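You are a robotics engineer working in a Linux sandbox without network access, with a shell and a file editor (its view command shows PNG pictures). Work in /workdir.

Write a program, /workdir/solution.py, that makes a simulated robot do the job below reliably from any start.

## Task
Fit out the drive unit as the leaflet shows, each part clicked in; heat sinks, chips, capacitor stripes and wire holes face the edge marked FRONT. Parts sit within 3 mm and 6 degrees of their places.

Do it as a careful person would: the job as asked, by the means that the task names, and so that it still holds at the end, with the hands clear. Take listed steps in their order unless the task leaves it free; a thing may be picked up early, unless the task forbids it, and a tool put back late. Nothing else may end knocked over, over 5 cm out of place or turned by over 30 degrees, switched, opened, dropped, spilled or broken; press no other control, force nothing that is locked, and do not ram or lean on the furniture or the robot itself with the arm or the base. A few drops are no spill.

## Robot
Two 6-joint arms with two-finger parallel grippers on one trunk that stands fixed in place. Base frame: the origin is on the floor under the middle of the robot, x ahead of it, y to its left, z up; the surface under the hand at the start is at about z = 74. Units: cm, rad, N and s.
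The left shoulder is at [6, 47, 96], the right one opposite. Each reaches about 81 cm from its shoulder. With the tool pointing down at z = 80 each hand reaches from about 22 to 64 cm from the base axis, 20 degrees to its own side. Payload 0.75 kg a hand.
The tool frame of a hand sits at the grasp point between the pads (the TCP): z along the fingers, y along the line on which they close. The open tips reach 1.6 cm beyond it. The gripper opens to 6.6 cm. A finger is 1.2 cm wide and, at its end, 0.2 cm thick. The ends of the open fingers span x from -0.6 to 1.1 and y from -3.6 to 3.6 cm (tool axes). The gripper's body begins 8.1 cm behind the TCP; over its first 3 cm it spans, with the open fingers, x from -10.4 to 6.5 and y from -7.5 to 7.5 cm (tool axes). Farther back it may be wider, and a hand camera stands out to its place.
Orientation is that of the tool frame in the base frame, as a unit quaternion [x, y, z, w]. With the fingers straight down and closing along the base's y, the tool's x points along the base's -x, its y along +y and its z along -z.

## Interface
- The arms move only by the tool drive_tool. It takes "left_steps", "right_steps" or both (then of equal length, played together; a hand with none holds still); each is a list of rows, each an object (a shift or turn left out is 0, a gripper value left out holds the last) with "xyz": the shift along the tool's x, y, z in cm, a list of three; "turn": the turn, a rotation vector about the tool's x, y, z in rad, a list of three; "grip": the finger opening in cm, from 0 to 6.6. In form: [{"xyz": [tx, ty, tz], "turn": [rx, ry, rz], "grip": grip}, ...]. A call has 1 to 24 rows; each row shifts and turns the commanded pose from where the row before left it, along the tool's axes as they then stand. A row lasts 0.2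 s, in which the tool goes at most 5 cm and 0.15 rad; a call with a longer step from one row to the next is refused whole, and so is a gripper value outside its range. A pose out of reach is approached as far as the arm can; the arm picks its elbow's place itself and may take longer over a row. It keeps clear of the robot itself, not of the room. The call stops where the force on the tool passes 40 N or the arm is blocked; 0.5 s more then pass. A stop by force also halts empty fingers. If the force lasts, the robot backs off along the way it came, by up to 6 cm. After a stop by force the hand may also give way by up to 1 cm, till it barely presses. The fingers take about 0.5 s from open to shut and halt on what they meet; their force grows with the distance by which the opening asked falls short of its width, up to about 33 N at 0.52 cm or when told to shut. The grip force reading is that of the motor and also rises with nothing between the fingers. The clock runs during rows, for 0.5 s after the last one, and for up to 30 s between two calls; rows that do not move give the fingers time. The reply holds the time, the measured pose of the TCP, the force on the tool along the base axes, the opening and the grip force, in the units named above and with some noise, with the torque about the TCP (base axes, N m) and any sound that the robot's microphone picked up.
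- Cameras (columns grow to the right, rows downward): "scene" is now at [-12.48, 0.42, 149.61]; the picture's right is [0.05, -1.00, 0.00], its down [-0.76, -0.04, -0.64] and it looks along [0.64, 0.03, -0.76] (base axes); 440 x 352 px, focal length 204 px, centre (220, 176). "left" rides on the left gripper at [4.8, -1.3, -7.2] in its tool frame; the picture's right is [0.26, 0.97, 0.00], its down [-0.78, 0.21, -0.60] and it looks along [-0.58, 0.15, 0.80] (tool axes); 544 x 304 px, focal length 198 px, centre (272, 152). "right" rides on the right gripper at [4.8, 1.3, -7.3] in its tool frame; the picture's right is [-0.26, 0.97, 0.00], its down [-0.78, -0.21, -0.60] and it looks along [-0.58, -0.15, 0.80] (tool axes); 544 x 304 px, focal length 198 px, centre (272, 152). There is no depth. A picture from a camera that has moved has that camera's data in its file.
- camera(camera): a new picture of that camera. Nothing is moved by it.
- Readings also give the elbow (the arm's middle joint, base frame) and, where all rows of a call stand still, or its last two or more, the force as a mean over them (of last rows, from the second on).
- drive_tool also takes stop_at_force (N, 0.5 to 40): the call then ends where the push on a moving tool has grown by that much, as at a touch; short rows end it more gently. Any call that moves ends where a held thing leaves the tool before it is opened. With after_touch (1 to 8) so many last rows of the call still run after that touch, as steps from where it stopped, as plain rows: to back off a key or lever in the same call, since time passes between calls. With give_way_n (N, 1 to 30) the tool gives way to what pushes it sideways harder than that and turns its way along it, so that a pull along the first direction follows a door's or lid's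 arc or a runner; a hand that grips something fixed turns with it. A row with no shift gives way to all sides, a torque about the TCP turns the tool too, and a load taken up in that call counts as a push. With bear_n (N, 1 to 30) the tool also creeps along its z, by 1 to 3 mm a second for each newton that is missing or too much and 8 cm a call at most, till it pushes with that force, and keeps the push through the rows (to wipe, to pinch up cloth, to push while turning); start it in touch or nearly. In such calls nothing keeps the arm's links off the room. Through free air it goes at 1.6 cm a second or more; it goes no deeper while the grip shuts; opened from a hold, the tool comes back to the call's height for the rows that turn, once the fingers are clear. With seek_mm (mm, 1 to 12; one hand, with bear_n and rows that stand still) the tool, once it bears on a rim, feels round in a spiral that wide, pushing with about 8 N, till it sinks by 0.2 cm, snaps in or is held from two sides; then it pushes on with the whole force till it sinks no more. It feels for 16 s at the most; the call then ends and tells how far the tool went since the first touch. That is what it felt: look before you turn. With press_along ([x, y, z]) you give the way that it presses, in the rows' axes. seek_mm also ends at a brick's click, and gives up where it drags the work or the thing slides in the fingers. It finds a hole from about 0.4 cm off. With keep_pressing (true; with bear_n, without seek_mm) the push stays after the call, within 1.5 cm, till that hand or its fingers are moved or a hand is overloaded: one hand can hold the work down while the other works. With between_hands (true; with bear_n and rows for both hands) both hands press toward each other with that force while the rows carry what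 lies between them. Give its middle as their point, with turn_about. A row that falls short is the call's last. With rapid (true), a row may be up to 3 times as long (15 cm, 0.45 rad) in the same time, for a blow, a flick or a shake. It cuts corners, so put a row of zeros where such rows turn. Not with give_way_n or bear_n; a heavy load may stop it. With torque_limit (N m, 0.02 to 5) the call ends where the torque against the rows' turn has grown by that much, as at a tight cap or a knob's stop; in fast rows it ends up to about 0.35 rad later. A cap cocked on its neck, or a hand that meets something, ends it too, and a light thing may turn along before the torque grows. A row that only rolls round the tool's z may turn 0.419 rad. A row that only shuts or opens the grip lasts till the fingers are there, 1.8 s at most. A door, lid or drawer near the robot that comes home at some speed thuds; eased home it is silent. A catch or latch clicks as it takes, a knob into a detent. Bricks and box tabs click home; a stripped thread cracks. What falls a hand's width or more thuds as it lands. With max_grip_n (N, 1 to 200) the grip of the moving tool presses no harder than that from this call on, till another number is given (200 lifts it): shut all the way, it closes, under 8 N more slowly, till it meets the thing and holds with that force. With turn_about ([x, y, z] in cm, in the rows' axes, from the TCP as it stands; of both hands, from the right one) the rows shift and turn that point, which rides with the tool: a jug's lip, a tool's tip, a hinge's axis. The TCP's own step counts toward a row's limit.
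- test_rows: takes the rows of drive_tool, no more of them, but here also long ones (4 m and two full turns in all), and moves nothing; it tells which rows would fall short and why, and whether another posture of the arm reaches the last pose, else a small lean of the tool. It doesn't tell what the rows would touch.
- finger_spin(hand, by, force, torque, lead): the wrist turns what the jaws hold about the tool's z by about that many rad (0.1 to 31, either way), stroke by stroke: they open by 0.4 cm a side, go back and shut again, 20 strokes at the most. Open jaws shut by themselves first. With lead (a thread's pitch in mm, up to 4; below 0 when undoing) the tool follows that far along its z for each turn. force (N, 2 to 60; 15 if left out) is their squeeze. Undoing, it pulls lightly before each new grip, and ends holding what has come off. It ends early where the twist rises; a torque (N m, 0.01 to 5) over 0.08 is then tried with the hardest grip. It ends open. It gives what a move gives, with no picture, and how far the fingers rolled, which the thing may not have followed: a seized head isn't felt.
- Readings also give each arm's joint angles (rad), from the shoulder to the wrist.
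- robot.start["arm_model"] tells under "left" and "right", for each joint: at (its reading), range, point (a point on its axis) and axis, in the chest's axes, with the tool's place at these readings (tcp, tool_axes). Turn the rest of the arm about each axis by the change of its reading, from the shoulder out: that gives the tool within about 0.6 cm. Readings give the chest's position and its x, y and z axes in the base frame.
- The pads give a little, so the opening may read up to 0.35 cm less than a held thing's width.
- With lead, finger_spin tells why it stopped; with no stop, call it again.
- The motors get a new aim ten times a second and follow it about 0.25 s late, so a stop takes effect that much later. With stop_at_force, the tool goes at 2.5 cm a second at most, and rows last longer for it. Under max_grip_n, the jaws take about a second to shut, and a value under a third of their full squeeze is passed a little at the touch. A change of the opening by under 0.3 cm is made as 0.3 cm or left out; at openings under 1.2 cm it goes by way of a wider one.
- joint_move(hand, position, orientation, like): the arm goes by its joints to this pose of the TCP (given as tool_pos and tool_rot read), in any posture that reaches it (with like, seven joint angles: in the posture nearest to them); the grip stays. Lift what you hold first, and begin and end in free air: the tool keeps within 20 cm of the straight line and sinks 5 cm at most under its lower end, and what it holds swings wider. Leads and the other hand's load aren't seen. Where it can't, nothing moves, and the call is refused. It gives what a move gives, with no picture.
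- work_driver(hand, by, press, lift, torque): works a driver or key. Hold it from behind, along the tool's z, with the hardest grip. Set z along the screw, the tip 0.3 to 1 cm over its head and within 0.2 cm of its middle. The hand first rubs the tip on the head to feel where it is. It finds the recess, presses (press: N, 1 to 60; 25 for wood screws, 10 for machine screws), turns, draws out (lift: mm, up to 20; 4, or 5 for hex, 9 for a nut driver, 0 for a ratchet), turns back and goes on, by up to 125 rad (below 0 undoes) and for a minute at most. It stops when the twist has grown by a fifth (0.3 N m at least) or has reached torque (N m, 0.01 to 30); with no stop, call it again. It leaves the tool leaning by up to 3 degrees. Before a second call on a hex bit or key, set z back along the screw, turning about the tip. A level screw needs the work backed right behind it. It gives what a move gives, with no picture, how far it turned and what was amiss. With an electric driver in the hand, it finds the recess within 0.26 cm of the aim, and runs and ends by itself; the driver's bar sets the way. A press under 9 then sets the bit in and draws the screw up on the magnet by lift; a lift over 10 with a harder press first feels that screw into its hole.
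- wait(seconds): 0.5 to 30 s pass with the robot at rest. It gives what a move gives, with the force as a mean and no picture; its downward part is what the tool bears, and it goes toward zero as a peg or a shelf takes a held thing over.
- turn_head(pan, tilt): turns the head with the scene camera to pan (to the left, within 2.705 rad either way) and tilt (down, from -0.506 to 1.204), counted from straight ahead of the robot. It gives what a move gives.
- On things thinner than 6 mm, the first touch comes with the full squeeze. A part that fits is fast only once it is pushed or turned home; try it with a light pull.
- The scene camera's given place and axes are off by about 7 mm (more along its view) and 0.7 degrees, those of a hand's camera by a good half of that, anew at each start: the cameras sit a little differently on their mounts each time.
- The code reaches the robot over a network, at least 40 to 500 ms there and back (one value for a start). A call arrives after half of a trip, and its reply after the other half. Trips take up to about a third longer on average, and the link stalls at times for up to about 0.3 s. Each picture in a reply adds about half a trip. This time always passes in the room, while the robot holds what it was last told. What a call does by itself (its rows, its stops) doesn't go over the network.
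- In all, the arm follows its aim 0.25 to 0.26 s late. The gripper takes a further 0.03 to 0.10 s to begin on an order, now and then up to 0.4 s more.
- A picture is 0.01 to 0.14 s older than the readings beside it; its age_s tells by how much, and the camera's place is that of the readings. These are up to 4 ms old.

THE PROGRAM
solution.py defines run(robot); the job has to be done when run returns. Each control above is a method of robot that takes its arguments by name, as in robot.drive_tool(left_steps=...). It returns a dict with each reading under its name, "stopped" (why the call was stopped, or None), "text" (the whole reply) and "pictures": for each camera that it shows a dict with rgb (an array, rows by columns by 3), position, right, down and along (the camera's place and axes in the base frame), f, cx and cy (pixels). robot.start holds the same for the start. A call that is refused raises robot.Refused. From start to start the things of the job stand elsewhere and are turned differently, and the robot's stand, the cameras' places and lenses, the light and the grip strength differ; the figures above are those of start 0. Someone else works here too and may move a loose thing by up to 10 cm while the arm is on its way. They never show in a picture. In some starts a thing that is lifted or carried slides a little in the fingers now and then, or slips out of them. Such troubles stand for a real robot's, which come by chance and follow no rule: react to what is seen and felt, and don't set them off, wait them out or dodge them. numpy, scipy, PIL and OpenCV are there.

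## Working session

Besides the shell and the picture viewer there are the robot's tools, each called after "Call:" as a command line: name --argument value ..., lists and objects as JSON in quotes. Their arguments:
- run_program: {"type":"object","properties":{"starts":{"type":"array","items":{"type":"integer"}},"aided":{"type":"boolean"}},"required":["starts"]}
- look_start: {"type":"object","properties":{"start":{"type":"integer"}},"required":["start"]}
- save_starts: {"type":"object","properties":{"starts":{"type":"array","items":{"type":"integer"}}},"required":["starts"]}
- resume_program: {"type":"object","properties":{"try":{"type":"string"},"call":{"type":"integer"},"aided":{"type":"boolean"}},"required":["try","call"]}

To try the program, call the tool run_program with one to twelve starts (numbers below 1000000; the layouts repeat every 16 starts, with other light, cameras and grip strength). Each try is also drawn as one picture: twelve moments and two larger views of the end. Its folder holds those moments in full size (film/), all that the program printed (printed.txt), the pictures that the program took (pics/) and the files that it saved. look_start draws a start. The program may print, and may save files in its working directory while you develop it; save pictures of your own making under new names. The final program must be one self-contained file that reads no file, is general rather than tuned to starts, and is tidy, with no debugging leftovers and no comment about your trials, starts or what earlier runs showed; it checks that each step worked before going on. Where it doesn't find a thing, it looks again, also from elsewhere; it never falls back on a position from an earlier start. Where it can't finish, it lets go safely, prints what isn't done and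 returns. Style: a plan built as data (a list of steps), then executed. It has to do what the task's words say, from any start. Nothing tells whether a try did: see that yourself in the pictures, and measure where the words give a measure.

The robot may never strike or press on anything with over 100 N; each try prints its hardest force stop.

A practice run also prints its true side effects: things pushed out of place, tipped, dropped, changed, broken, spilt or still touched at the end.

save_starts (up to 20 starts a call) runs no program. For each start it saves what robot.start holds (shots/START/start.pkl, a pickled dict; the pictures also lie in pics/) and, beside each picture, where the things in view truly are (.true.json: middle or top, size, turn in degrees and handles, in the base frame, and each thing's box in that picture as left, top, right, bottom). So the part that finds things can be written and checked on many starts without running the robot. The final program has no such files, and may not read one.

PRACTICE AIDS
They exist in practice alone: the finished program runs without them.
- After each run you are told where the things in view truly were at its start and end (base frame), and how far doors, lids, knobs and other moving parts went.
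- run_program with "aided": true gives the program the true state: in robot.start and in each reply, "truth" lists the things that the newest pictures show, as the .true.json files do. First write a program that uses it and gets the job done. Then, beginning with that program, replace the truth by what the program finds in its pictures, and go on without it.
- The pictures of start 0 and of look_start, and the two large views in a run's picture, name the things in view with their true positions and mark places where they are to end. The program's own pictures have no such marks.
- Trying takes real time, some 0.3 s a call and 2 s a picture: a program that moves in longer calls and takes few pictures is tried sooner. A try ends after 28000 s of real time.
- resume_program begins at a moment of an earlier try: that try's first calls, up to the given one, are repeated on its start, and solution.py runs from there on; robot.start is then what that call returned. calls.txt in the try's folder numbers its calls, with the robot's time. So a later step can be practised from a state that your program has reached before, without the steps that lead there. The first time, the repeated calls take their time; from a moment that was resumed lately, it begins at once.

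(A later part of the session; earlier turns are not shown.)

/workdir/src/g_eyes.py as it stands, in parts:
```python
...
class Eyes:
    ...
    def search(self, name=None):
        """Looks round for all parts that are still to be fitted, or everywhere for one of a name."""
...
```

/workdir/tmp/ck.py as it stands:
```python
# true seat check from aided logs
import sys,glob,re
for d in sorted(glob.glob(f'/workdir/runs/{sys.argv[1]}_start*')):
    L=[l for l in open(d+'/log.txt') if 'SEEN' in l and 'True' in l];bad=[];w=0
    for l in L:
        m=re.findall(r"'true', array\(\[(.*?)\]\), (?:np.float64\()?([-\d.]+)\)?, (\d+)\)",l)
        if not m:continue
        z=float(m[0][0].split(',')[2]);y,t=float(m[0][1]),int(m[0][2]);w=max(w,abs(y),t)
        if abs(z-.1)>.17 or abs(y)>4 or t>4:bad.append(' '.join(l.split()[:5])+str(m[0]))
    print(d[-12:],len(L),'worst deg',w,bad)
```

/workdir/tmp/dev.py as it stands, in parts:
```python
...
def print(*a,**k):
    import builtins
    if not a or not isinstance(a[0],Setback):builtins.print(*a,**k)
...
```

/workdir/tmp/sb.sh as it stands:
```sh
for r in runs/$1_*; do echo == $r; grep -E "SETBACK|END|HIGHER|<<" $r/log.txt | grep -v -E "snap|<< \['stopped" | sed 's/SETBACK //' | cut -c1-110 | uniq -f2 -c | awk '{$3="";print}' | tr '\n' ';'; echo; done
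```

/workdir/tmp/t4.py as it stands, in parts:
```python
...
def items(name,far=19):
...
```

Call:
run_program --starts '[136,137,138,139,140,141,142,143,144,145,146,150]' --aided true

```text
start 136: the program ran to its end; ended at 1333 s after 818 calls; force stops 0; side effects: none; picture: runs/031_start136/film.png
truly, at the start (base frame, cm): drive unit middle [48.4, -9.9, 76.0], turned 2.0 degrees; power card middle [52.5, 32.0, 77.0], turned -90.0 degrees; power card middle [52.5, 25.0, 77.0], turned -90.0 degrees; power card middle [52.5, 18.0, 77.0], turned -90.0 degrees; control card middle [47.0, 22.0, 77.0], turned -90.0 degrees; relay middle [60.1, 9.2, 75.8], turned 55.0 degrees; relay middle [67.5, 31.7, 75.8], turned -20.0 degrees; relay middle [60.0, 14.9, 75.8], turned -163.0 degrees; capacitor middle [52.1, -29.0, 76.0], turned -139.0 degrees; capacitor middle [44.4, -32.5, 76.0], turned -93.0 degrees; choke middle [40.2, -24.3, 75.2], turned 55.0 degrees; choke middle [67.5, -33.8, 75.2], turned 156.0 degrees; blue fuse middle [42.2, 6.2, 74.4], turned -161.0 degrees; red fuse middle [26.4, 16.0, 74.4], turned -142.0 degrees; yellow fuse middle [50.7, 6.0, 74.4], turned -71.0 degrees; three-way terminal block middle [26.1, -9.2, 75.3], turned 123.0 degrees
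truly, at the end (base frame, cm): drive unit middle [48.4, -10.0, 76.0], turned 2.0 degrees; power card middle [44.8, -3.6, 79.2], turned 1.0 degrees; power card middle [51.3, -3.3, 79.3], turned 1.0 degrees; power card middle [38.2, -3.8, 79.2], turned 2.0 degrees; control card middle [58.3, -2.8, 79.3], turned 2.0 degrees; relay middle [42.1, -8.2, 78.5], turned 3.0 degrees; relay middle [46.9, -8.0, 78.4], turned -179.0 degrees; relay middle [37.3, -8.3, 78.5], turned -177.0 degrees; capacitor middle [52.8, -7.6, 78.7], turned 2.0 degrees; capacitor middle [58.6, -7.4, 78.7], turned 2.0 degrees; choke middle [53.0, -12.4, 77.9], turned 2.0 degrees; choke middle [58.8, -12.2, 77.9], turned -178.0 degrees; blue fuse middle [37.4, -13.0, 78.3], turned 2.0 degrees; red fuse middle [42.3, -12.8, 78.3], turned 1.0 degrees; yellow fuse middle [47.1, -12.7, 78.3], turned 2.0 degrees; three-way terminal block middle [37.8, -17.7, 78.0], turned 1.0 degrees
All parts are clicked in.

start 137: the program ran to its end; ended at 1069 s after 796 calls; force stops 0; side effects: none; picture: runs/031_start137/film.png
truly, at the start (base frame, cm): drive unit middle [54.0, 0.5, 76.0], turned -89.0 degrees; power card middle [52.5, 37.0, 77.0], turned -90.0 degrees; power card middle [52.5, 30.0, 77.0], turned -90.0 degrees; power card middle [52.5, 23.0, 77.0], turned -90.0 degrees; control card middle [47.0, 27.0, 77.0], turned -90.0 degrees; relay middle [68.8, 39.5, 75.8], turned 172.0 degrees; relay middle [35.8, 11.7, 75.8], turned -173.0 degrees; relay middle [43.6, 18.2, 76.2], turned 102.0 degrees; capacitor middle [34.3, -12.7, 76.0], turned -45.0 degrees; capacitor middle [56.7, -18.6, 76.0], turned -69.0 degrees; choke middle [57.4, -23.4, 75.2], turned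 2.0 degrees; choke middle [26.9, -3.5, 75.2], turned -1.0 degrees; blue fuse middle [26.9, 10.2, 74.4], turned 130.0 degrees; red fuse middle [57.1, 24.9, 75.6], turned 0.0 degrees; yellow fuse middle [34.8, 2.4, 74.4], turned 129.0 degrees; three-way terminal block middle [29.9, -39.0, 75.3], turned -114.0 degrees
truly, at the end (base frame, cm): drive unit middle [50.7, -0.4, 76.0], turned -90.0 degrees; power card middle [57.2, -3.6, 79.3], turned -90.0 degrees; power card middle [57.2, 3.0, 79.3], turned -89.0 degrees; power card middle [57.1, 9.6, 79.2], turned -89.0 degrees; control card middle [57.6, -10.5, 79.3], turned -90.0 degrees; relay middle [52.7, 1.0, 78.4], turned 91.0 degrees; relay middle [52.6, 10.6, 78.4], turned 91.0 degrees; relay middle [52.6, 5.8, 78.5], turned 91.0 degrees; capacitor middle [52.9, -4.9, 78.7], turned -89.0 degrees; capacitor middle [52.9, -10.7, 78.7], turned -90.0 degrees; choke middle [48.1, -5.0, 77.9], turned 0.0 degrees; choke middle [48.1, -10.8, 77.9], turned 0.0 degrees; blue fuse middle [47.9, 10.5, 78.3], turned 89.0 degrees; red fuse middle [47.9, 5.7, 78.3], turned -89.0 degrees; yellow fuse middle [48.0, 0.9, 78.3], turned 91.0 degrees; three-way terminal block middle [43.2, 10.3, 78.0], turned -90.0 degrees
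All parts are clicked in.

start 138: the program ran to its end; ended at 1283 s after 904 calls; force stops 0; side effects: none; picture: runs/031_start138/film.png
truly, at the start (base frame, cm): drive unit middle [43.3, -4.8, 76.0], turned -108.0 degrees; power card middle [57.5, 32.0, 77.0], turned -90.0 degrees; power card middle [57.5, 25.0, 77.0], turned -90.0 degrees; power card middle [57.5, 18.0, 77.0], turned -90.0 degrees; control card middle [52.0, 22.0, 77.0], turned -90.0 degrees; relay middle [34.5, 42.4, 75.8], turned 84.0 degrees; relay middle [64.5, 23.6, 75.8], turned 78.0 degrees; relay middle [61.0, 8.8, 75.8], turned -180.0 degrees; capacitor middle [67.3, -22.7, 76.0], turned 110.0 degrees; capacitor middle [45.4, -36.4, 76.0], turned 76.0 degrees; choke middle [59.8, -26.7, 75.2], turned 56.0 degrees; choke middle [67.7, -31.1, 75.2], turned 43.0 degrees; blue fuse middle [30.1, 32.4, 74.4], turned -130.0 degrees; red fuse middle [32.3, 15.5, 74.4], turned -52.0 degrees; yellow fuse middle [65.4, 31.8, 74.4], turned 157.0 degrees; three-way terminal block middle [67.3, -15.2, 75.3], turned -180.0 degrees
truly, at the end (base frame, cm): drive unit middle [43.3, -4.8, 76.0], turned -108.0 degrees; power card middle [52.5, 2.8, 79.2], turned -108.0 degrees; power card middle [50.5, -3.5, 79.2], turned -108.0 degrees; power card middle [48.5, -9.9, 79.3], turned -108.0 degrees; control card middle [46.8, -16.5, 79.3], turned -108.0 degrees; relay middle [48.5, 5.1, 78.4], turned -108.0 degrees; relay middle [47.1, 0.5, 78.4], turned 72.0 degrees; relay middle [45.7, -4.1, 78.4], turned -107.0 degrees; capacitor middle [42.3, -15.3, 78.7], turned -108.0 degrees; capacitor middle [44.1, -9.8, 78.7], turned -108.0 degrees; choke middle [39.5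, -8.3, 77.9], turned -17.0 degrees; choke middle [37.7, -13.8, 77.9], turned -16.0 degrees; blue fuse middle [44.1, 6.5, 78.3], turned 72.0 degrees; red fuse middle [42.6, 1.9, 78.3], turned 71.0 degrees; yellow fuse middle [41.2, -2.6, 78.3], turned 71.0 degrees; three-way terminal block middle [39.5, 7.7, 78.0], turned -108.0 degrees
All parts are clicked in.

start 139: the program ran to its end; ended at 1231 s after 858 calls; force stops 0; side effects: none; picture: runs/031_start139/film.png
truly, at the start (base frame, cm): drive unit middle [46.2, -0.5, 76.0], turned 37.0 degrees; power card middle [52.5, 37.0, 77.0], turned -90.0 degrees; power card middle [52.5, 30.0, 77.0], turned -90.0 degrees; power card middle [52.5, 23.0, 77.0], turned -90.0 degrees; control card middle [47.0, 27.0, 77.0], turned -90.0 degrees; relay middle [58.3, 19.7, 75.8], turned -65.0 degrees; relay middle [62.9, 35.9, 75.8], turned 117.0 degrees; relay middle [25.6, 29.5, 75.8], turned 29.0 degrees; capacitor middle [42.4, -23.3, 76.0], turned 176.0 degrees; capacitor middle [49.8, -29.2, 76.0], turned -156.0 degrees; choke middle [53.8, -22.0, 75.2], turned -72.0 degrees; choke middle [36.2, -20.9, 75.2], turned 47.0 degrees; blue fuse middle [36.1, 50.9, 74.4], turned 146.0 degrees; red fuse middle [56.8, 28.6, 74.4], turned 90.0 degrees; three-way terminal block middle [31.2, -32.0, 75.3], turned -121.0 degrees; five-way terminal block middle [33.4, -41.6, 75.3], turned -144.0 degrees
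truly, at the end (base frame, cm): drive unit middle [46.2, -0.5, 76.0], turned 37.0 degrees; power card middle [39.6, 2.7, 79.3], turned 36.0 degrees; power card middle [34.3, -1.2, 79.2], turned 36.0 degrees; power card middle [44.9, 6.6, 79.3], turned 36.0 degrees; control card middle [50.3, 11.0, 79.3], turned 36.0 degrees; relay middle [36.2, -5.5, 78.5], turned -143.0 degrees; relay middle [40.1, -2.6, 78.7], turned 37.0 degrees; relay middle [44.0, 0.2, 78.5], turned 37.0 degrees; capacitor middle [48.5, 3.9, 78.7], turned 37.0 degrees; capacitor middle [53.2, 7.4, 78.7], turned 36.0 degrees; choke middle [51.4, 0.1, 77.9], turned -52.0 degrees; choke middle [56.1, 3.5, 77.9], turned -54.0 degrees; three-way terminal block middle [42.0, -12.9, 78.0], turned 37.0 degrees; five-way terminal block middle [47.4, -8.8, 78.0], turned 37.0 degrees; two-way terminal block middle [52.6, -5.0, 78.0], turned 37.0 degrees; four-way terminal block middle [57.9, -1.1, 78.0], turned 37.0 degrees
All parts are clicked in.

start 140: the program ran to its end; ended at 1305 s after 815 calls; force stops 0; side effects: none; picture: runs/031_start140/film.png
truly, at the start (base frame, cm): drive unit middle [44.0, -5.0, 76.0], turned -90.0 degrees; power card middle [52.5, 32.0, 77.0], turned -90.0 degrees; power card middle [52.5, 25.0, 77.0], turned -90.0 degrees; power card middle [52.5, 18.0, 77.0], turned -90.0 degrees; control card middle [47.0, 22.0, 77.0], turned -90.0 degrees; relay middle [46.8, 39.0, 75.4], turned -159.0 degrees; relay middle [30.9, 26.2, 75.8], turned 123.0 degrees; relay middle [57.8, -1.2, 75.8], turned 21.0 degrees; capacitor middle [34.8, -25.4, 76.0], turned 11.0 degrees; capacitor middle [43.6, -35.6, 76.0], turned -5.0 degrees; choke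 middle [63.3, -28.1, 75.2], turned 24.0 degrees; choke middle [56.6, -35.6, 75.2], turned -25.0 degrees; red fuse middle [60.1, 33.0, 74.4], turned 24.0 degrees; yellow fuse middle [29.8, 8.4, 74.4], turned 159.0 degrees; three-way terminal block middle [62.7, -36.4, 75.3], turned 101.0 degrees; five-way terminal block middle [42.0, -25.2, 75.3], turned 3.0 degrees
truly, at the end (base frame, cm): drive unit middle [44.0, -5.0, 76.0], turned -90.0 degrees; power card middle [50.5, 5.0, 79.2], turned -90.0 degrees; power card middle [50.5, -8.2, 79.2], turned -89.0 degrees; power card middle [50.5, -1.6, 79.2], turned -90.0 degrees; control card middle [50.9, -15.2, 79.3], turned -91.0 degrees; relay middle [46.1, 1.2, 78.5], turned 89.0 degrees; relay middle [46.1, 6.0, 78.5], turned -90.0 degrees; relay middle [46.0, -3.6, 78.4], turned 89.0 degrees; capacitor middle [46.2, -9.5, 78.7], turned -90.0 degrees; capacitor middle [46.2, -15.3, 78.7], turned -90.0 degrees; choke middle [41.4, -15.3, 77.9], turned 1.0 degrees; choke middle [41.4, -9.5, 77.9], turned -91.0 degrees; blue fuse middle [41.3, 6.0, 78.3], turned 89.0 degrees; red fuse middle [41.3, 1.2, 78.3], turned 90.0 degrees; three-way terminal block middle [36.6, 5.8, 78.0], turned -91.0 degrees; five-way terminal block middle [36.6, -1.0, 78.0], turned -90.0 degrees
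All parts are clicked in.

start 141: the program ran to its end; ended at 1213 s after 856 calls; force stops 0; side effects: none; picture: runs/031_start141/film.png
truly, at the start (base frame, cm): drive unit middle [50.9, -1.0, 76.0], turned -88.0 degrees; power card middle [57.5, 37.0, 77.0], turned -90.0 degrees; power card middle [57.5, 30.0, 77.0], turned -90.0 degrees; power card middle [57.5, 23.0, 77.0], turned -90.0 degrees; control card middle [52.0, 27.0, 77.0], turned -90.0 degrees; relay middle [64.5, 39.3, 75.8], turned -55.0 degrees; relay middle [45.0, 15.4, 75.4], turned 149.0 degrees; relay middle [35.9, 12.4, 75.8], turned -170.0 degrees; capacitor middle [51.7, -19.5, 76.0], turned 113.0 degrees; capacitor middle [56.3, -29.2, 76.0], turned -40.0 degrees; choke middle [38.6, -19.2, 75.2], turned 109.0 degrees; choke middle [47.2, -26.3, 75.2], turned -67.0 degrees; blue fuse middle [32.2, 44.3, 74.4], turned 154.0 degrees; red fuse middle [34.9, 30.0, 74.4], turned -175.0 degrees; yellow fuse middle [30.5, 22.9, 74.4], turned 41.0 degrees; three-way terminal block middle [63.3, -37.6, 75.3], turned -97.0 degrees
truly, at the end (base frame, cm): drive unit middle [50.9, -1.0, 76.0], turned -88.0 degrees; power card middle [57.3, 2.7, 79.3], turned -87.0 degrees; power card middle [57.5, -3.9, 79.2], turned -88.0 degrees; power card middle [57.0, 9.3, 79.2], turned -87.0 degrees; control card middle [58.2, -10.8, 79.3], turned -88.0 degrees; relay middle [52.6, 5.3, 78.5], turned -87.0 degrees; relay middle [52.9, 0.5, 78.5], turned -88.0 degrees; relay middle [52.4, 10.1, 78.4], turned 92.0 degrees; capacitor middle [53.5, -11.2, 78.7], turned -87.0 degrees; capacitor middle [53.3, -5.4, 78.7], turned -87.0 degrees; choke middle [48.5, -5.6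, 77.9], turned -178.0 degrees; choke middle [48.7, -11.4, 77.9], turned -178.0 degrees; blue fuse middle [47.7, 9.9, 78.3], turned 91.0 degrees; red fuse middle [47.9, 5.1, 78.3], turned 91.0 degrees; yellow fuse middle [48.1, 0.3, 78.3], turned 91.0 degrees; three-way terminal block middle [43.1, 9.5, 78.0], turned -88.0 degrees
All parts are clicked in.

start 142: the program ran to its end; ended at 1471 s after 852 calls; force stops 0; side effects: none; picture: runs/031_start142/film.png
truly, at the start (base frame, cm): drive unit middle [49.7, -3.5, 76.0], turned -85.0 degrees; power card middle [57.5, 32.0, 77.0], turned -90.0 degrees; power card middle [57.5, 25.0, 77.0], turned -90.0 degrees; power card middle [57.5, 18.0, 77.0], turned -90.0 degrees; control card middle [52.0, 22.0, 77.0], turned -90.0 degrees; relay middle [34.2, 40.0, 75.8], turned 94.0 degrees; relay middle [68.1, 25.2, 75.8], turned -105.0 degrees; relay middle [36.3, 21.6, 75.8], turned -141.0 degrees; capacitor middle [46.0, -23.9, 76.0], turned 159.0 degrees; capacitor middle [58.8, -28.9, 76.0], turned -45.0 degrees; choke middle [65.3, -16.0, 75.2], turned 138.0 degrees; choke middle [41.9, -36.3, 75.2], turned -21.0 degrees; blue fuse middle [42.9, 42.6, 74.4], turned -117.0 degrees; red fuse middle [66.1, 31.8, 74.4], turned -6.0 degrees; yellow fuse middle [49.1, 34.7, 75.7], turned 4.0 degrees; three-way terminal block middle [53.9, -39.2, 75.3], turned 24.0 degrees
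truly, at the end (base frame, cm): drive unit middle [49.7, -3.5, 76.0], turned -85.0 degrees; power card middle [55.2, 7.1, 79.3], turned -84.0 degrees; power card middle [55.8, 0.5, 79.2], turned -84.0 degrees; power card middle [56.5, -6.1, 79.2], turned -85.0 degrees; control card middle [57.4, -12.9, 79.2], turned -85.0 degrees; relay middle [51.6, -1.9, 78.5], turned -86.0 degrees; relay middle [51.1, 2.8, 78.4], turned -85.0 degrees; relay middle [50.6, 7.6, 78.5], turned 95.0 degrees; capacitor middle [52.8, -13.6, 78.7], turned -85.0 degrees; capacitor middle [52.3, -7.8, 78.7], turned -84.0 degrees; choke middle [48.1, -14.0, 77.9], turned 95.0 degrees; choke middle [47.5, -8.2, 77.9], turned -175.0 degrees; blue fuse middle [46.0, 7.2, 78.3], turned 94.0 degrees; red fuse middle [46.4, 2.4, 78.3], turned 97.0 degrees; yellow fuse middle [46.9, -2.4, 78.3], turned 94.0 degrees; three-way terminal block middle [41.3, 6.5, 78.0], turned -85.0 degrees
All parts are clicked in.

start 143: the program ran to its end; ended at 1263 s after 823 calls; force stops 0; side effects: none; picture: runs/031_start143/film.png
truly, at the start (base frame, cm): drive unit middle [39.0, -5.0, 76.0], turned -90.0 degrees; power card middle [47.5, 32.0, 77.0], turned -90.0 degrees; power card middle [47.5, 25.0, 77.0], turned -90.0 degrees; power card middle [47.5, 18.0, 77.0], turned -90.0 degrees; control card middle [42.0, 22.0, 77.0], turned -90.0 degrees; relay middle [53.9, 11.1, 75.8], turned -36.0 degrees; relay middle [45.4, 45.5, 75.8], turned -34.0 degrees; relay middle [27.5, 12.3, 75.8], turned -136.0 degrees; capacitor middle [53.8, -21.7, 76.0], turned 103.0 degrees; capacitor middle [29.7, -34.7, 76.0], turned -83.0 degrees; choke middle [41.2, -49.5, 75.2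], turned -139.0 degrees; choke middle [55.9, -30.9, 75.2], turned -18.0 degrees; blue fuse middle [55.0, 6.0, 74.4], turned 94.0 degrees; red fuse middle [47.2, 38.2, 74.7], turned 71.0 degrees; yellow fuse middle [25.7, 0.6, 74.4], turned -142.0 degrees; five-way terminal block middle [56.1, -13.8, 75.3], turned -62.0 degrees
truly, at the end (base frame, cm): drive unit middle [39.0, -5.0, 76.0], turned -90.0 degrees; power card middle [45.6, -8.2, 79.2], turned -89.0 degrees; power card middle [45.6, 5.0, 79.3], turned -90.0 degrees; power card middle [45.6, -1.6, 79.2], turned -89.0 degrees; control card middle [45.9, -15.1, 79.3], turned -90.0 degrees; relay middle [41.0, -3.6, 78.5], turned -89.0 degrees; relay middle [41.0, 6.0, 78.4], turned -90.0 degrees; relay middle [41.1, 1.2, 78.5], turned 90.0 degrees; capacitor middle [41.2, -9.5, 78.7], turned -90.0 degrees; capacitor middle [41.2, -15.3, 78.7], turned -89.0 degrees; choke middle [36.4, -9.5, 77.9], turned 90.0 degrees; choke middle [36.4, -15.3, 77.9], turned -90.0 degrees; blue fuse middle [36.4, 6.0, 78.3], turned 89.0 degrees; red fuse middle [36.3, 1.2, 78.3], turned 90.0 degrees; three-way terminal block middle [31.6, 5.8, 78.0], turned -91.0 degrees; five-way terminal block middle [31.6, -1.0, 78.0], turned -89.0 degrees
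All parts are clicked in.

start 144: the program ran to its end; ended at 1449 s after 877 calls; force stops 0; side effects: none; picture: runs/031_start144/film.png
truly, at the start (base frame, cm): drive unit middle [45.5, -5.2, 76.0], turned 83.0 degrees; power card middle [47.5, 32.0, 77.0], turned -90.0 degrees; power card middle [47.5, 25.0, 77.0], turned -90.0 degrees; power card middle [47.5, 18.0, 77.0], turned -90.0 degrees; control card middle [42.0, 22.0, 77.0], turned -90.0 degrees; relay middle [60.1, 22.6, 75.8], turned -44.0 degrees; relay middle [46.0, 44.2, 75.8], turned 81.0 degrees; capacitor middle [43.1, -25.4, 76.0], turned 152.0 degrees; capacitor middle [31.8, -43.5, 76.0], turned 93.0 degrees; choke middle [39.8, -44.5, 75.2], turned 73.0 degrees; choke middle [47.1, -43.6, 75.2], turned 61.0 degrees; blue fuse middle [24.3, 34.8, 74.4], turned -80.0 degrees; red fuse middle [38.7, 35.4, 75.7], turned 0.0 degrees; yellow fuse middle [60.5, 38.0, 74.4], turned -38.0 degrees; three-way terminal block middle [30.9, -14.5, 75.3], turned -171.0 degrees; five-way terminal block middle [61.1, -36.0, 75.3], turned 155.0 degrees
truly, at the end (base frame, cm): drive unit middle [45.5, -5.2, 76.0], turned 83.0 degrees; power card middle [38.7, -7.8, 79.3], turned 84.0 degrees; power card middle [38.0, -14.4, 79.2], turned 84.0 degrees; power card middle [39.5, -1.3, 79.2], turned 83.0 degrees; control card middle [39.9, 5.6, 79.2], turned 83.0 degrees; relay middle [43.4, -6.4, 78.4], turned 83.0 degrees; relay middle [42.9, -11.2, 78.4], turned -97.0 degrees; relay middle [42.3, -15.9, 78.4], turned 83.0 degrees; capacitor middle [43.9, -0.5, 78.7], turned 84.0 degrees; capacitor middle [44.5, 5.3, 78.7], turned 83.0 degrees; choke middle [48.6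, -1.1, 77.9], turned 174.0 degrees; choke middle [49.3, 4.7, 77.9], turned -8.0 degrees; blue fuse middle [47.0, -16.5, 78.3], turned 83.0 degrees; red fuse middle [47.5, -11.7, 78.3], turned 83.0 degrees; yellow fuse middle [48.1, -6.9, 78.3], turned -97.0 degrees; three-way terminal block middle [51.7, -16.8, 78.0], turned 83.0 degrees
All parts are clicked in.

start 145: the program ran to its end; ended at 1329 s after 864 calls; force stops 0; side effects: none; picture: runs/031_start145/film.png
truly, at the start (base frame, cm): drive unit middle [43.0, -2.7, 76.0], turned 3.0 degrees; power card middle [47.5, 32.0, 77.0], turned -90.0 degrees; power card middle [47.5, 25.0, 77.0], turned -90.0 degrees; power card middle [47.5, 18.0, 77.0], turned -90.0 degrees; control card middle [42.0, 22.0, 77.0], turned -90.0 degrees; relay middle [57.1, 20.9, 75.8], turned 76.0 degrees; relay middle [24.1, -2.4, 75.8], turned -76.0 degrees; relay middle [60.4, 16.2, 75.8], turned -83.0 degrees; capacitor middle [54.9, -20.5, 76.0], turned -159.0 degrees; capacitor middle [54.9, -30.5, 76.0], turned 100.0 degrees; choke middle [27.9, -17.0, 75.2], turned 44.0 degrees; choke middle [27.6, -33.1, 75.2], turned 169.0 degrees; blue fuse middle [53.2, 15.5, 74.4], turned 99.0 degrees; red fuse middle [24.0, 42.8, 74.4], turned -87.0 degrees; yellow fuse middle [40.5, 12.5, 74.5], turned 2.0 degrees; three-way terminal block middle [32.7, -32.1, 75.3], turned -137.0 degrees
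truly, at the end (base frame, cm): drive unit middle [42.9, -2.7, 76.0], turned 3.0 degrees; power card middle [39.2, 3.6, 79.2], turned 2.0 degrees; power card middle [45.8, 4.0, 79.2], turned 3.0 degrees; control card middle [52.7, 4.7, 79.2], turned 2.0 degrees; relay middle [31.9, -1.3, 78.5], turned 3.0 degrees; relay middle [36.7, -1.0, 78.4], turned 3.0 degrees; relay middle [41.4, -0.8, 78.5], turned -176.0 degrees; capacitor middle [53.1, 0.0, 78.7], turned 2.0 degrees; capacitor middle [47.3, -0.3, 78.7], turned 5.0 degrees; choke middle [47.6, -5.1, 77.9], turned -87.0 degrees; choke middle [53.4, -4.8, 77.9], turned 94.0 degrees; yellow fuse middle [41.7, -5.5, 78.3], turned 3.0 degrees; three-way terminal block middle [32.5, -10.6, 78.0], turned 3.0 degrees; five-way terminal block middle [39.3, -10.3, 78.0], turned 2.0 degrees; two-way terminal block middle [45.8, -9.9, 78.0], turned 4.0 degrees; four-way terminal block middle [52.3, -9.6, 78.0], turned 3.0 degrees
All parts are clicked in.

start 146: the program ran to its end; ended at 1341 s after 805 calls; force stops 0; side effects: none; picture: runs/031_start146/film.png
truly, at the start (base frame, cm): drive unit middle [49.0, -5.0, 76.0], turned -90.0 degrees; power card middle [57.5, 32.0, 77.0], turned -90.0 degrees; power card middle [57.5, 25.0, 77.0], turned -90.0 degrees; power card middle [57.5, 18.0, 77.0], turned -90.0 degrees; control card middle [52.0, 22.0, 77.0], turned -90.0 degrees; relay middle [71.4, 17.4, 75.8], turned 91.0 degrees; relay middle [76.5, 28.6, 75.8], turned -70.0 degrees; relay middle [35.8, 14.5, 74.9], turned -175.0 degrees; capacitor middle [59.3, -22.5, 76.0], turned -161.0 degrees; capacitor middle [49.0, -23.9, 76.0], turned -56.0 degrees; choke middle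 [48.0, -38.2, 75.2], turned -149.0 degrees; choke middle [58.4, -36.5, 75.2], turned -146.0 degrees; blue fuse middle [31.8, 30.7, 74.4], turned 59.0 degrees; red fuse middle [29.7, 3.4, 74.4], turned 102.0 degrees; yellow fuse middle [48.3, 43.0, 74.4], turned -34.0 degrees; three-way terminal block middle [64.0, -19.4, 75.3], turned -162.0 degrees
truly, at the end (base frame, cm): drive unit middle [49.0, -5.0, 76.0], turned -90.0 degrees; power card middle [55.6, -1.6, 79.3], turned -89.0 degrees; power card middle [55.5, -8.2, 79.3], turned -91.0 degrees; power card middle [55.5, 5.0, 79.2], turned -89.0 degrees; control card middle [55.9, -15.1, 79.2], turned -90.0 degrees; relay middle [51.0, 1.2, 78.5], turned 89.0 degrees; relay middle [51.0, -3.6, 78.4], turned -91.0 degrees; relay middle [51.0, 6.0, 78.4], turned -88.0 degrees; capacitor middle [51.2, -15.3, 78.7], turned -90.0 degrees; capacitor middle [51.2, -9.5, 78.7], turned -89.0 degrees; choke middle [46.4, -9.5, 77.9], turned 90.0 degrees; choke middle [46.4, -15.3, 77.9], turned -180.0 degrees; blue fuse middle [46.3, 6.0, 78.3], turned 89.0 degrees; red fuse middle [46.3, 1.2, 78.3], turned 91.0 degrees; yellow fuse middle [46.3, -3.6, 78.3], turned 89.0 degrees; three-way terminal block middle [41.6, 5.8, 78.0], turned -90.0 degrees
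All parts are clicked in.

start 150: the program ran to its end; ended at 2003 s after 1371 calls; force stops 0; side effects: none; picture: runs/031_start150/film.png
truly, at the start (base frame, cm): drive unit middle [50.8, -2.8, 76.0], turned -165.0 degrees; power card middle [57.5, 32.0, 77.0], turned -90.0 degrees; power card middle [57.5, 25.0, 77.0], turned -90.0 degrees; power card middle [57.5, 18.0, 77.0], turned -90.0 degrees; control card middle [52.0, 22.0, 77.0], turned -90.0 degrees; relay middle [36.3, 33.9, 75.8], turned -149.0 degrees; relay middle [62.0, 33.9, 75.8], turned -131.0 degrees; relay middle [51.3, 38.9, 74.9], turned -107.0 degrees; capacitor middle [56.2, -30.4, 76.0], turned -76.0 degrees; capacitor middle [48.0, -38.3, 76.0], turned -96.0 degrees; choke middle [38.1, -21.2, 75.2], turned 52.0 degrees; choke middle [71.7, -31.2, 75.2], turned -82.0 degrees; blue fuse middle [29.0, 19.6, 74.4], turned -156.0 degrees; red fuse middle [71.4, 25.2, 74.4], turned 84.0 degrees; yellow fuse middle [66.3, 16.1, 74.4], turned -75.0 degrees; three-way terminal block middle [40.0, -27.6, 75.3], turned -131.0 degrees
truly, at the end (base frame, cm): drive unit middle [48.2, -1.7, 76.0], turned -167.0 degrees; power card middle [52.9, -7.3, 79.3], turned -166.0 degrees; power card middle [46.6, -8.8, 79.3], turned -166.0 degrees; control card middle [39.9, -10.7, 79.2], turned -167.0 degrees; relay middle [54.7, -2.3, 78.4], turned -166.0 degrees; relay middle [50.0, -3.3, 78.5], turned 13.0 degrees; capacitor middle [44.3, -4.9, 78.7], turned -167.0 degrees; capacitor middle [38.6, -6.2, 78.7], turned -166.0 degrees; choke middle [43.2, -0.2, 77.9], turned -77.0 degrees; choke middle [37.5, -1.6, 77.9], turned 14.0 degrees; blue fuse middle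 [58.3, 3.4, 78.3], turned 15.0 degrees; five-way terminal block middle [50.4, 6.4, 78.0], turned -166.0 degrees; two-way terminal block middle [44.0, 4.9, 78.0], turned -167.0 degrees; four-way terminal block middle [37.7, 3.4, 78.0], turned -167.0 degrees
All parts are clicked in.
```

```bash
cd /workdir; sh tmp/sb.sh 031; python3 tmp/ck.py 031; grep -n -B12 -A1 "SEEN relay" runs/031_start139/log.txt | cut -c1-190 | sed -n 15,31p
```

```text
== runs/031_start136
1 380  the capacitor is not where it was;1 548  the red fuse may have slid;1 606  the yellow fuse may have slid;1 720  the 2-way terminal block may have slid;1 818  END [] cpu 82.41;
== runs/031_start137
1 220  HIGHER 0.0 -1.55;1 475  the blue fuse is not where it was;1 796  END [] cpu 75.0;
== runs/031_start138
1 113  the power card does not come up;1 246  HIGHER 0.0 -1.42;1 734  the 3-way terminal block may have slid;1 904  END [] cpu 106.63;
== runs/031_start139
1 120  the power card may have slid;1 158  the control card may have slid;1 653  the 3-way terminal block did not click in;1 858  END [] cpu 82.98;
== runs/031_start140
1 203  HIGHER 0.0 -1.41;1 301  the relay did not click in;1 815  END [] cpu 77.18;
== runs/031_start141
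1 212  HIGHER 0.0 -1.55;1 856  END [] cpu 75.63;
== runs/031_start142
1 229  HIGHER 0.0 -1.46;1 612  the fingers missed the yellow fuse;1 616  the yellow fuse is not where it was;1 852  END [] cpu 103.79;
== runs/031_start143
1 188  the control card may have slid;1 211  HIGHER 0.0 -2.52;1 266  the relay may have slid;1 823  END [] cpu 92.2;
== runs/031_start144
1 403  the capacitor may have slid;1 877  END [] cpu 86.18;
== runs/031_start145
1 89  the power card may have slid;2 355  the capacitor did not click in;1 864  END [] cpu 79.88;
== runs/031_start146
1 186  the control card may have slid;1 224  HIGHER 0.0 -1.42;1 527  the red fuse is not where it was;1 548  the red fuse may have slid;1 805  END [] cpu 92.35;
== runs/031_start150
1 473  the capacitor is not where it was;2 576  the choke may have slid;1 1371  END [] cpu 248.77;
031_start136 18 worst deg 2 []
031_start137 18 worst deg 2.0 []
031_start138 18 worst deg 2 []
031_start139 18 worst deg 3 ["260 368 SEEN relay True(' 0.06, -0.21,  0.3 ', '0.0', '2')"]
031_start140 18 worst deg 3 []
031_start141 18 worst deg 2 []
031_start142 18 worst deg 2 []
031_start143 18 worst deg 2 []
031_start144 18 worst deg 3 []
031_start145 18 worst deg 2 []
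031_start146 18 worst deg 2 []
031_start150 18 worst deg 2 []
--
296-248 356   press [ 0.07 -0.25  1.39] load 0.0 -0.2 0.22
297-249 357   press [-0.   -0.03  0.99] load 0.0 -1.2 0.04
298-250 358   press [-0.01 -0.01  1.  ] load 0.2 0.2 0.22
299-251 360   press [-0.01 -0.01  0.99] load 0.0 -0.5 0.22
300-252 360   press [ 0.   -0.02  0.91] load 1.11 4.4 0.22
301-253 362   press [-0.   -0.02  0.88] load 2.8 2.8 0.3
302-254 363   press [-0.02  0.    0.68] load 3.6 3.6 0.3
303-255 364   press [-0.    0.    0.65] load 4.9 4.9 0.3
304-256 365   press [ 0.02 -0.01  0.42] load 5.43 5.5 0.3
305-257 366   press [ 0.03 -0.02  0.4 ] load 8.88 9.9 0.45
306-258 367    << ['heard: snap']
307-258 367   press [ 0.   -0.01  0.06] load 8.0 8.0 0.45
308:260 368   SEEN relay True [-0.01  0.02  0.26  0.5   0.12  0.42] lean 6.86 [('true', array([ 0.06, -0.21,  0.3 ]), 0.0, 2)]
309-262 372 STEP Step(part='relay', x=-1.4, y=2.2) cpu 27.44
--
336-281 400   press [-0.05  0.02  1.08] load 0.3 0.5 0.22
```

```bash
cd /workdir && python3 - <<'EOF'
import glob,re,numpy as np,collections
np.set_printoptions(precision=2,suppress=True,linewidth=200)
D=collections.defaultdict(list)
for r in sorted(glob.glob('runs/031_*')):
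    for l in open(r+'/log.txt'):
        m=re.search(r'(\d+) \d+ +LOOKED (.*) (True|False) (\S+) (\S+) \[(.*)\] (\S+)',l)
        if m:
            v=[m[3]=='True',float(m[4]),float(m[5]),*map(float,m[6].split()),float(m[7])];D[m[2].split()[-1] if 'card' not in m[2] else m[2]].append(v)
            if not v[0] or v[-1]>.25 or max(np.abs(v[6:9]))>6:print(r[-3:],l.strip())
for k,v in D.items():
    v=np.array(v);print(k,len(v),'mean',v.mean(0),'sd',v.std(0)[3:9],'min match',v[:,1].min())
EOF
grep "LOOKED relay" runs/031_start139/log.txt
```

```text
136 791 1296   LOOKED relay True 0.78 4.2 [0.   0.03 0.32 0.26 2.87 1.2 ] 0.33
136 793 1298   LOOKED relay True 0.83 4.2 [-0.01 -0.07  0.35  0.36  1.61  1.23] 0.36
136 795 1300   LOOKED relay True 0.88 4.01 [-0.08 -0.08  0.29 -0.94  2.81 -0.66] 0.3
136 801 1308   LOOKED choke True 0.72 2.79 [ 0.28 -0.07  0.33 -0.95 -5.08  0.21] 0.38
136 807 1316   LOOKED red fuse True 0.86 3.52 [ 0.1  -0.18  0.26 -2.04 -1.25 -1.15] 0.29
136 811 1321   LOOKED 3-way terminal block False 0.82 0.23 [ 0.3   0.2   0.32  6.   -5.48 -1.96] 0.36
136 813 1323   LOOKED 5-way terminal block False 0.79 0.39 [-0.02  0.05  0.15  2.07 -0.55 -0.83] 0.15
136 815 1326   LOOKED 2-way terminal block False 0.82 0.23 [ 0.25 -0.34  0.57 -3.57 -4.33 -1.16] 0.64
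136 817 1328   LOOKED 4-way terminal block False 0.82 -0.26 [-0.08 -0.04  0.13  1.94 -0.01  1.04] 0.17
137 756 1009   LOOKED power card True 0.88 2.09 [-0.28 -0.14  0.19 -0.84  1.7   1.35] 0.29
137 784 1051   LOOKED red fuse True 0.83 3.04 [-0.22 -0.24  0.4  -1.57  0.46  0.99] 0.49
137 786 1053   LOOKED yellow fuse True 0.85 3.4 [-0.31 -0.25  0.48 -1.7   1.46  1.12] 0.59
137 788 1054   LOOKED 3-way terminal block False 0.8 0.15 [-0.27 -0.27  0.49 -4.88  4.04 -0.38] 0.53
137 790 1057   LOOKED 5-way terminal block False 0.77 0.89 [-0.16 -0.03  0.31 -1.39  2.24 -0.32] 0.32
137 793 1064   LOOKED 2-way terminal block False 0.73 -0.22 [ 0.08 -0.09  0.23 -0.08 -0.22  0.06] 0.26
137 795 1066   LOOKED 4-way terminal block False 0.78 0.11 [-0.02  0.15  0.16  3.66 -0.12  0.35] 0.17
138 872 1230   LOOKED relay True 0.83 3.58 [ 0.04 -0.13  0.33  0.75  0.37 -0.14] 0.37
138 874 1232   LOOKED relay True 0.84 3.35 [ 0.03 -0.15  0.29  0.12 -0.64  0.13] 0.32
138 877 1239   LOOKED relay True 0.82 3.24 [ 0.04 -0.16  0.29 -0.25  0.63  0.17] 0.33
138 888 1253   LOOKED blue fuse True 0.87 3.61 [ 0.16 -0.07  0.25 -0.15 -0.86 -1.09] 0.29
138 896 1269   LOOKED 3-way terminal block False 0.83 0.24 [-0.36 -0.24  0.63 -3.99  5.04  0.23] 0.69
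138 898 1270   LOOKED 5-way terminal block False 0.89 0.47 [-0.36 -0.23  0.49 -4.17  4.9   0.78] 0.56
138 901 1278   LOOKED 2-way terminal block False 0.78 0.09 [-0.05  0.1   0.28  4.6   1.46  0.44] 0.28
138 903 1280   LOOKED 4-way terminal block False 0.77 0.04 [-0.06  0.15  0.12  4.38  1.01  0.53] 0.13
139 826 1183   LOOKED control card False 0.64 0.24 [ 0.02 -0.12  0.66 -3.87 -5.93 -0.65] 0.7
139 829 1190   LOOKED relay True 0.89 4.35 [ 0.   -0.08  0.37 -0.63 -1.16  0.24] 0.37
139 831 1192   LOOKED relay True 0.9 4.27 [-0.05 -0.01  0.65  0.11 -0.8   0.45] 0.66
139 834 1200   LOOKED relay True 0.81 3.34 [-0.14  0.28  0.39  1.32  1.23  0.38] 0.47
139 847 1216   LOOKED red fuse True 0.77 3.27 [-0.13  0.04  0.26 -0.39  0.13 -0.84] 0.29
139 849 1218   LOOKED yellow fuse True 0.77 3.83 [-0.14  0.1   0.38  0.21 -1.27  1.41] 0.43
139 851 1220   LOOKED 3-way terminal block False 0.81 0.02 [-0.24  0.23  0.7   1.7   2.94 -0.18] 0.74
139 853 1222   LOOKED 5-way terminal block False 0.84 0.24 [-0.17 -0.06  0.39 -3.08  1.66 -0.14] 0.41
139 855 1225   LOOKED 2-way terminal block False 0.75 -0.08 [-0.12  0.04  0.32 -0.45 -1.3   0.85] 0.36
139 857 1227   LOOKED 4-way terminal block False 0.71 -0.07 [-0.19 -0.11  0.11 -2.    0.62 -0.45] 0.22
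140 783 1246   LOOKED relay True 0.81 4.0 [ 0.07 -0.17  0.32 -0.69 -0.94  0.08] 0.35
140 785 1248   LOOKED relay True 0.8 3.68 [-0.04 -0.19  0.26 -1.44 -0.03 -0.76] 0.3
140 794 1262   LOOKED choke True 0.75 2.64 [-0.01 -0.26  0.25 -5.56  0.9  -0.66] 0.29
140 804 1281   LOOKED yellow fuse True 0.88 3.88 [ 0.04 -0.09  0.34 -0.15 -0.7  -1.74] 0.36
140 807 1289   LOOKED 3-way terminal block False 0.8 0.19 [-0.01  0.15  0.13  4.4   0.11  0.14] 0.14
140 810 1296   LOOKED 5-way terminal block False 0.77 -0.34 [-0.24 -0.37  0.55 -5.17  5.8   2.09] 0.6
140 812 1299   LOOKED 2-way terminal block False 0.86 -0.12 [-0.    0.12  0.31  5.78 -1.21 -0.18] 0.31
140 814 1301   LOOKED 4-way terminal block False 0.83 -0.09 [ 0.02  0.14  0.1   4.9  -0.91  0.55] 0.1
141 826 1169   LOOKED relay True 0.83 3.62 [ 0.04 -0.16  0.28  0.47 -1.42 -0.56] 0.33
141 828 1171   LOOKED relay True 0.82 3.15 [-0.18 -0.22  0.39  1.01  1.81  0.72] 0.48
141 830 1173   LOOKED relay True 0.83 3.47 [ 0.01 -0.26  0.35 -1.85 -0.82 -1.04] 0.4
141 848 1198   LOOKED 3-way terminal block False 0.77 -0.01 [ 0.02  0.16  0.14  4.33 -0.12 -0.62] 0.15
141 850 1200   LOOKED 5-way terminal block False 0.79 0.04 [-0.01  0.17  0.17  4.47  0.06 -0.11] 0.18
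141 853 1208   LOOKED 2-way terminal block False 0.75 -0.28 [ 0.06 -0.14  0.31  0.62  0.19 -0.14] 0.36
141 855 1210   LOOKED 4-way terminal block False 0.81 -0.03 [-0.05  0.09  0.19  3.27  0.01 -0.88] 0.2
142 831 1424   LOOKED choke True 0.73 2.35 [ 0.39  0.13  0.79  1.   -6.2   0.03] 0.84
142 833 1426   LOOKED choke True 0.82 2.87 [ 0.09  0.02  0.32  0.12 -0.71  0.13] 0.33
142 844 1453   LOOKED 3-way terminal block False 0.75 0.07 [ 0.03  0.12  0.15  3.85 -0.27 -0.87] 0.16
142 847 1461   LOOKED 5-way terminal block False 0.75 -0.06 [ 0.61 -0.55  0.79 -5.31 -4.57 -1.48] 1.02
142 849 1464   LOOKED 2-way terminal block False 0.83 0.51 [ 0.36  0.24  0.47  5.67 -5.45 -1.15] 0.53
142 851 1466   LOOKED 4-way terminal block False 0.82 0.6 [ 0.37  0.02  0.37  1.34 -5.15 -1.35] 0.45
143 791 1204   LOOKED relay True 0.84 3.9 [ 0.19 -0.26  0.54 -2.35 -1.12  0.53] 0.59
143 793 1206   LOOKED relay True 0.79 4.11 [ 0.05 -0.17  0.37 -3.16  1.22  0.02] 0.38
143 812 1239   LOOKED yellow fuse True 0.81 3.3 [ 0.31  0.17  0.43  3.01 -2.98  0.15] 0.49
143 815 1248   LOOKED 3-way terminal block False 0.87 0.29 [ 0.05  0.21  0.19  5.18 -1.16 -0.97] 0.21
143 818 1256   LOOKED 5-way terminal block False 0.66 -0.28 [-0.03 -0.36  0.21 -5.88  1.02  1.45] 0.3
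143 820 1258   LOOKED 2-way terminal block False 0.65 -0.42 [-0.32 -0.43  0.59 -4.97  4.41  0.36] 0.7
143 822 1260   LOOKED 4-way terminal block False 0.72 -0.37 [-0.09 -0.41  0.46 -5.56 -0.04 -0.52] 0.55
144 835 1365   LOOKED power card True 0.92 3.79 [-0.22 -0.14 -0.01  1.02  0.74  0.09] 0.26
144 842 1378   LOOKED control card True 0.79 1.12 [ 0.47  0.15  0.5   1.94 -4.04  0.25] 0.57
144 845 1386   LOOKED relay True 0.87 3.5 [ 0.05  0.29  0.47  1.9  -1.73 -0.18] 0.52
144 847 1388   LOOKED relay True 0.89 3.54 [ 0.01  0.25  0.47  2.65 -0.59 -0.25] 0.5
144 849 1390   LOOKED relay True 0.91 3.64 [-0.08  0.23  0.45  1.85  1.02 -0.69] 0.49
144 851 1392   LOOKED capacitor False 0.72 0.4 [-0.24  0.04  0.16  0.33  2.97  2.17] 0.21
144 854 1400   LOOKED capacitor False 0.77 0.77 [ 0.39  0.47  0.51  3.61 -1.9  -2.79] 0.69
144 860 1416   LOOKED choke True 0.74 3.14 [-0.09 -0.1  -0.29  0.25 -0.16 -0.37] 0.32
144 863 1424   LOOKED blue fuse True 0.72 3.45 [-0.13  0.16  0.18  1.   -1.11 -0.26] 0.27
144 865 1426   LOOKED red fuse True 0.7 2.89 [-0.08  0.15  0.3   0.64 -0.41 -1.17] 0.34
144 867 1428   LOOKED yellow fuse True 0.74 3.42 [ 0.08  0.18  0.44  1.76 -1.94  0.17] 0.46
144 869 1430   LOOKED 3-way terminal block False 0.7 0.05 [-0.05  0.16  0.14  1.42  1.21  0.04] 0.19
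144 871 1433   LOOKED 5-way terminal block False 0.75 -0.24 [ 0.04 -0.04 -0.07 -0.57 -0.95  0.62] 0.08
144 873 1435   LOOKED 2-way terminal block False 0.74 0.02 [-0.2   0.12  0.28  0.24  3.24 -1.87] 0.33
144 876 1444   LOOKED 4-way terminal block False 0.79 0.81 [ 0.43  0.25  0.44  2.8  -2.07 -1.02] 0.61
145 832 1276   LOOKED control card True 0.71 1.64 [-0.18 -0.1   0.21  0.6   0.88 -0.46] 0.29
145 835 1284   LOOKED relay True 0.77 3.35 [-0.47  0.25  0.67  3.03  5.64  0.98] 0.74
145 837 1286   LOOKED relay True 0.84 3.48 [-0.1   0.08  0.39  0.21  0.06  0.07] 0.41
145 842 1296   LOOKED capacitor False 0.8 -0.12 [-0.34  0.29  0.32  2.54  3.82  3.37] 0.42
145 844 1298   LOOKED capacitor False 0.84 -0.04 [-0.35  0.27  0.42  2.73  3.53 -0.78] 0.5
145 851 1312   LOOKED blue fuse True 0.84 3.46 [-0.32  0.02  0.64 -1.62  4.6  -0.93] 0.66
145 853 1314   LOOKED red fuse True 0.84 3.05 [-0.2   0.25  0.39  3.78  0.6  -0.13] 0.45
145 855 1316   LOOKED yellow fuse True 0.84 3.45 [-0.3   0.06  0.52 -0.05  2.71 -0.11] 0.57
145 857 1318   LOOKED 3-way terminal block False 0.85 0.21 [-0.15  0.01  0.44 -0.58  2.16  0.44] 0.45
145 859 1320   LOOKED 5-way terminal block False 0.86 0.2 [-0.47 -0.06  0.58 -1.8   5.37 -0.17] 0.67
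145 861 1323   LOOKED 2-way terminal block False 0.88 -0.07 [-0.19  0.02  0.53 -0.94  1.98  0.73] 0.55
145 863 1325   LOOKED 4-way terminal block False 0.75 -0.48 [-0.64 -0.36  0.71 -5.07  3.71  0.79] 0.92
146 763 1257   LOOKED power card True 0.92 1.58 [-0.21 -0.14  0.16 -0.21  0.9   1.25] 0.26
146 775 1280   LOOKED relay True 0.72 2.53 [ 0.03 -0.1   0.25 -1.28 -2.62 -1.44] 0.26
146 786 1297   LOOKED choke True 0.72 3.08 [ 0.01  0.15  0.38  3.13  0.82 -1.17] 0.39
146 791 1307   LOOKED red fuse True 0.76 2.43 [-0.19 -0.22  0.27 -2.08  0.24  1.25] 0.36
146 794 1315   LOOKED yellow fuse True 0.88 3.81 [ 0.19 -0.16  0.24 -1.28 -0.02 -1.41] 0.33
146 797 1324   LOOKED 3-way terminal block False 0.73 0.8 [-0.66  0.2   1.03  2.02  8.61 -1.92] 1.13
146 800 1332   LOOKED 5-way terminal block False 0.71 -0.03 [ 0.23 -0.15  0.27 -0.61 -1.87 -1.16] 0.35
146 802 1335   LOOKED 2-way terminal block False 0.84 -0.32 [-0.16 -0.25  0.47 -2.86  1.22 -0.64] 0.52
146 804 1337   LOOKED 4-way terminal block False 0.83 -0.1 [-0.14  0.13  0.22  3.73  1.21 -0.41] 0.25
150 1335 1961   LOOKED power card True 0.83 2.48 [-0.52 -0.13 -0.16 -0.36  2.58  0.05] 0.45
150 1343 1969   LOOKED relay True 0.79 4.29 [-0.74 -0.27 -0.46 -0.79  4.13  0.81] 0.8
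150 1360 1990   LOOKED red fuse True 0.85 3.35 [ 0.44 -0.12  0.89 -2.2  -3.53 -0.21] 0.95
150 1362 1992   LOOKED yellow fuse True 0.88 3.92 [ 0.27 -0.03  0.42 -0.77 -0.77  1.08] 0.49
150 1364 1994   LOOKED 3-way terminal block False 0.74 0.23 [ 0.21 -0.03  0.31 -0.54 -1.44 -0.36] 0.36
150 1366 1996   LOOKED 5-way terminal block False 0.83 0.25 [ 0.35 -0.16  0.5  -3.49 -2.61  0.49] 0.58
150 1368 1997   LOOKED 2-way terminal block False 0.79 0.29 [ 0.34  0.35  0.86  2.98 -4.4  -0.05] 0.93
150 1370 1999   LOOKED 4-way terminal block False 0.79 0.35 [ 0.15 -0.11  0.31 -4.31 -1.84 -0.01] 0.33
power card 36 mean [ 1.    0.91  2.21 -0.06 -0.01 -0.    0.32  0.23  0.08  0.13] sd [0.13 0.07 0.08 0.8  1.02 0.71] min match 0.83
control card 12 mean [ 0.92  0.74  2.44 -0.01 -0.03  0.19  0.03 -0.75 -0.33  0.23] sd [0.17 0.07 0.19 1.5  2.13 0.29] min match 0.6
relay 36 mean [ 1.    0.82  3.76 -0.04 -0.04  0.27  0.24  0.32  0.05  0.34] sd [0.17 0.15 0.19 1.32 2.19 0.8 ] min match 0.72
capacitor 24 mean [ 0.83  0.81  1.75  0.06  0.05  0.06  0.23 -0.95  0.3   0.19] sd [0.21 0.17 0.16 1.94 2.51 1.18] min match 0.64
choke 24 mean [ 1.    0.72  2.91  0.04 -0.03  0.11 -0.46 -0.47  0.15  0.22] sd [0.11 0.1  0.22 1.93 1.91 0.71] min match 0.6
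fuse 36 mean [ 1.    0.83  3.48 -0.   -0.04  0.26 -0.04 -0.25 -0.45  0.31] sd [0.17 0.12 0.19 1.51 1.59 1.07] min match 0.7
block 48 mean [ 0.    0.79  0.09 -0.03 -0.03  0.37  0.21  0.38 -0.19  0.42] sd [0.26 0.21 0.22 3.65 3.05 0.86] min match 0.65
829 1190   LOOKED relay True 0.89 4.35 [ 0.   -0.08  0.37 -0.63 -1.16  0.24] 0.37
831 1192   LOOKED relay True 0.9 4.27 [-0.05 -0.01  0.65  0.11 -0.8   0.45] 0.66
834 1200   LOOKED relay True 0.81 3.34 [-0.14  0.28  0.39  1.32  1.23  0.38] 0.47
```

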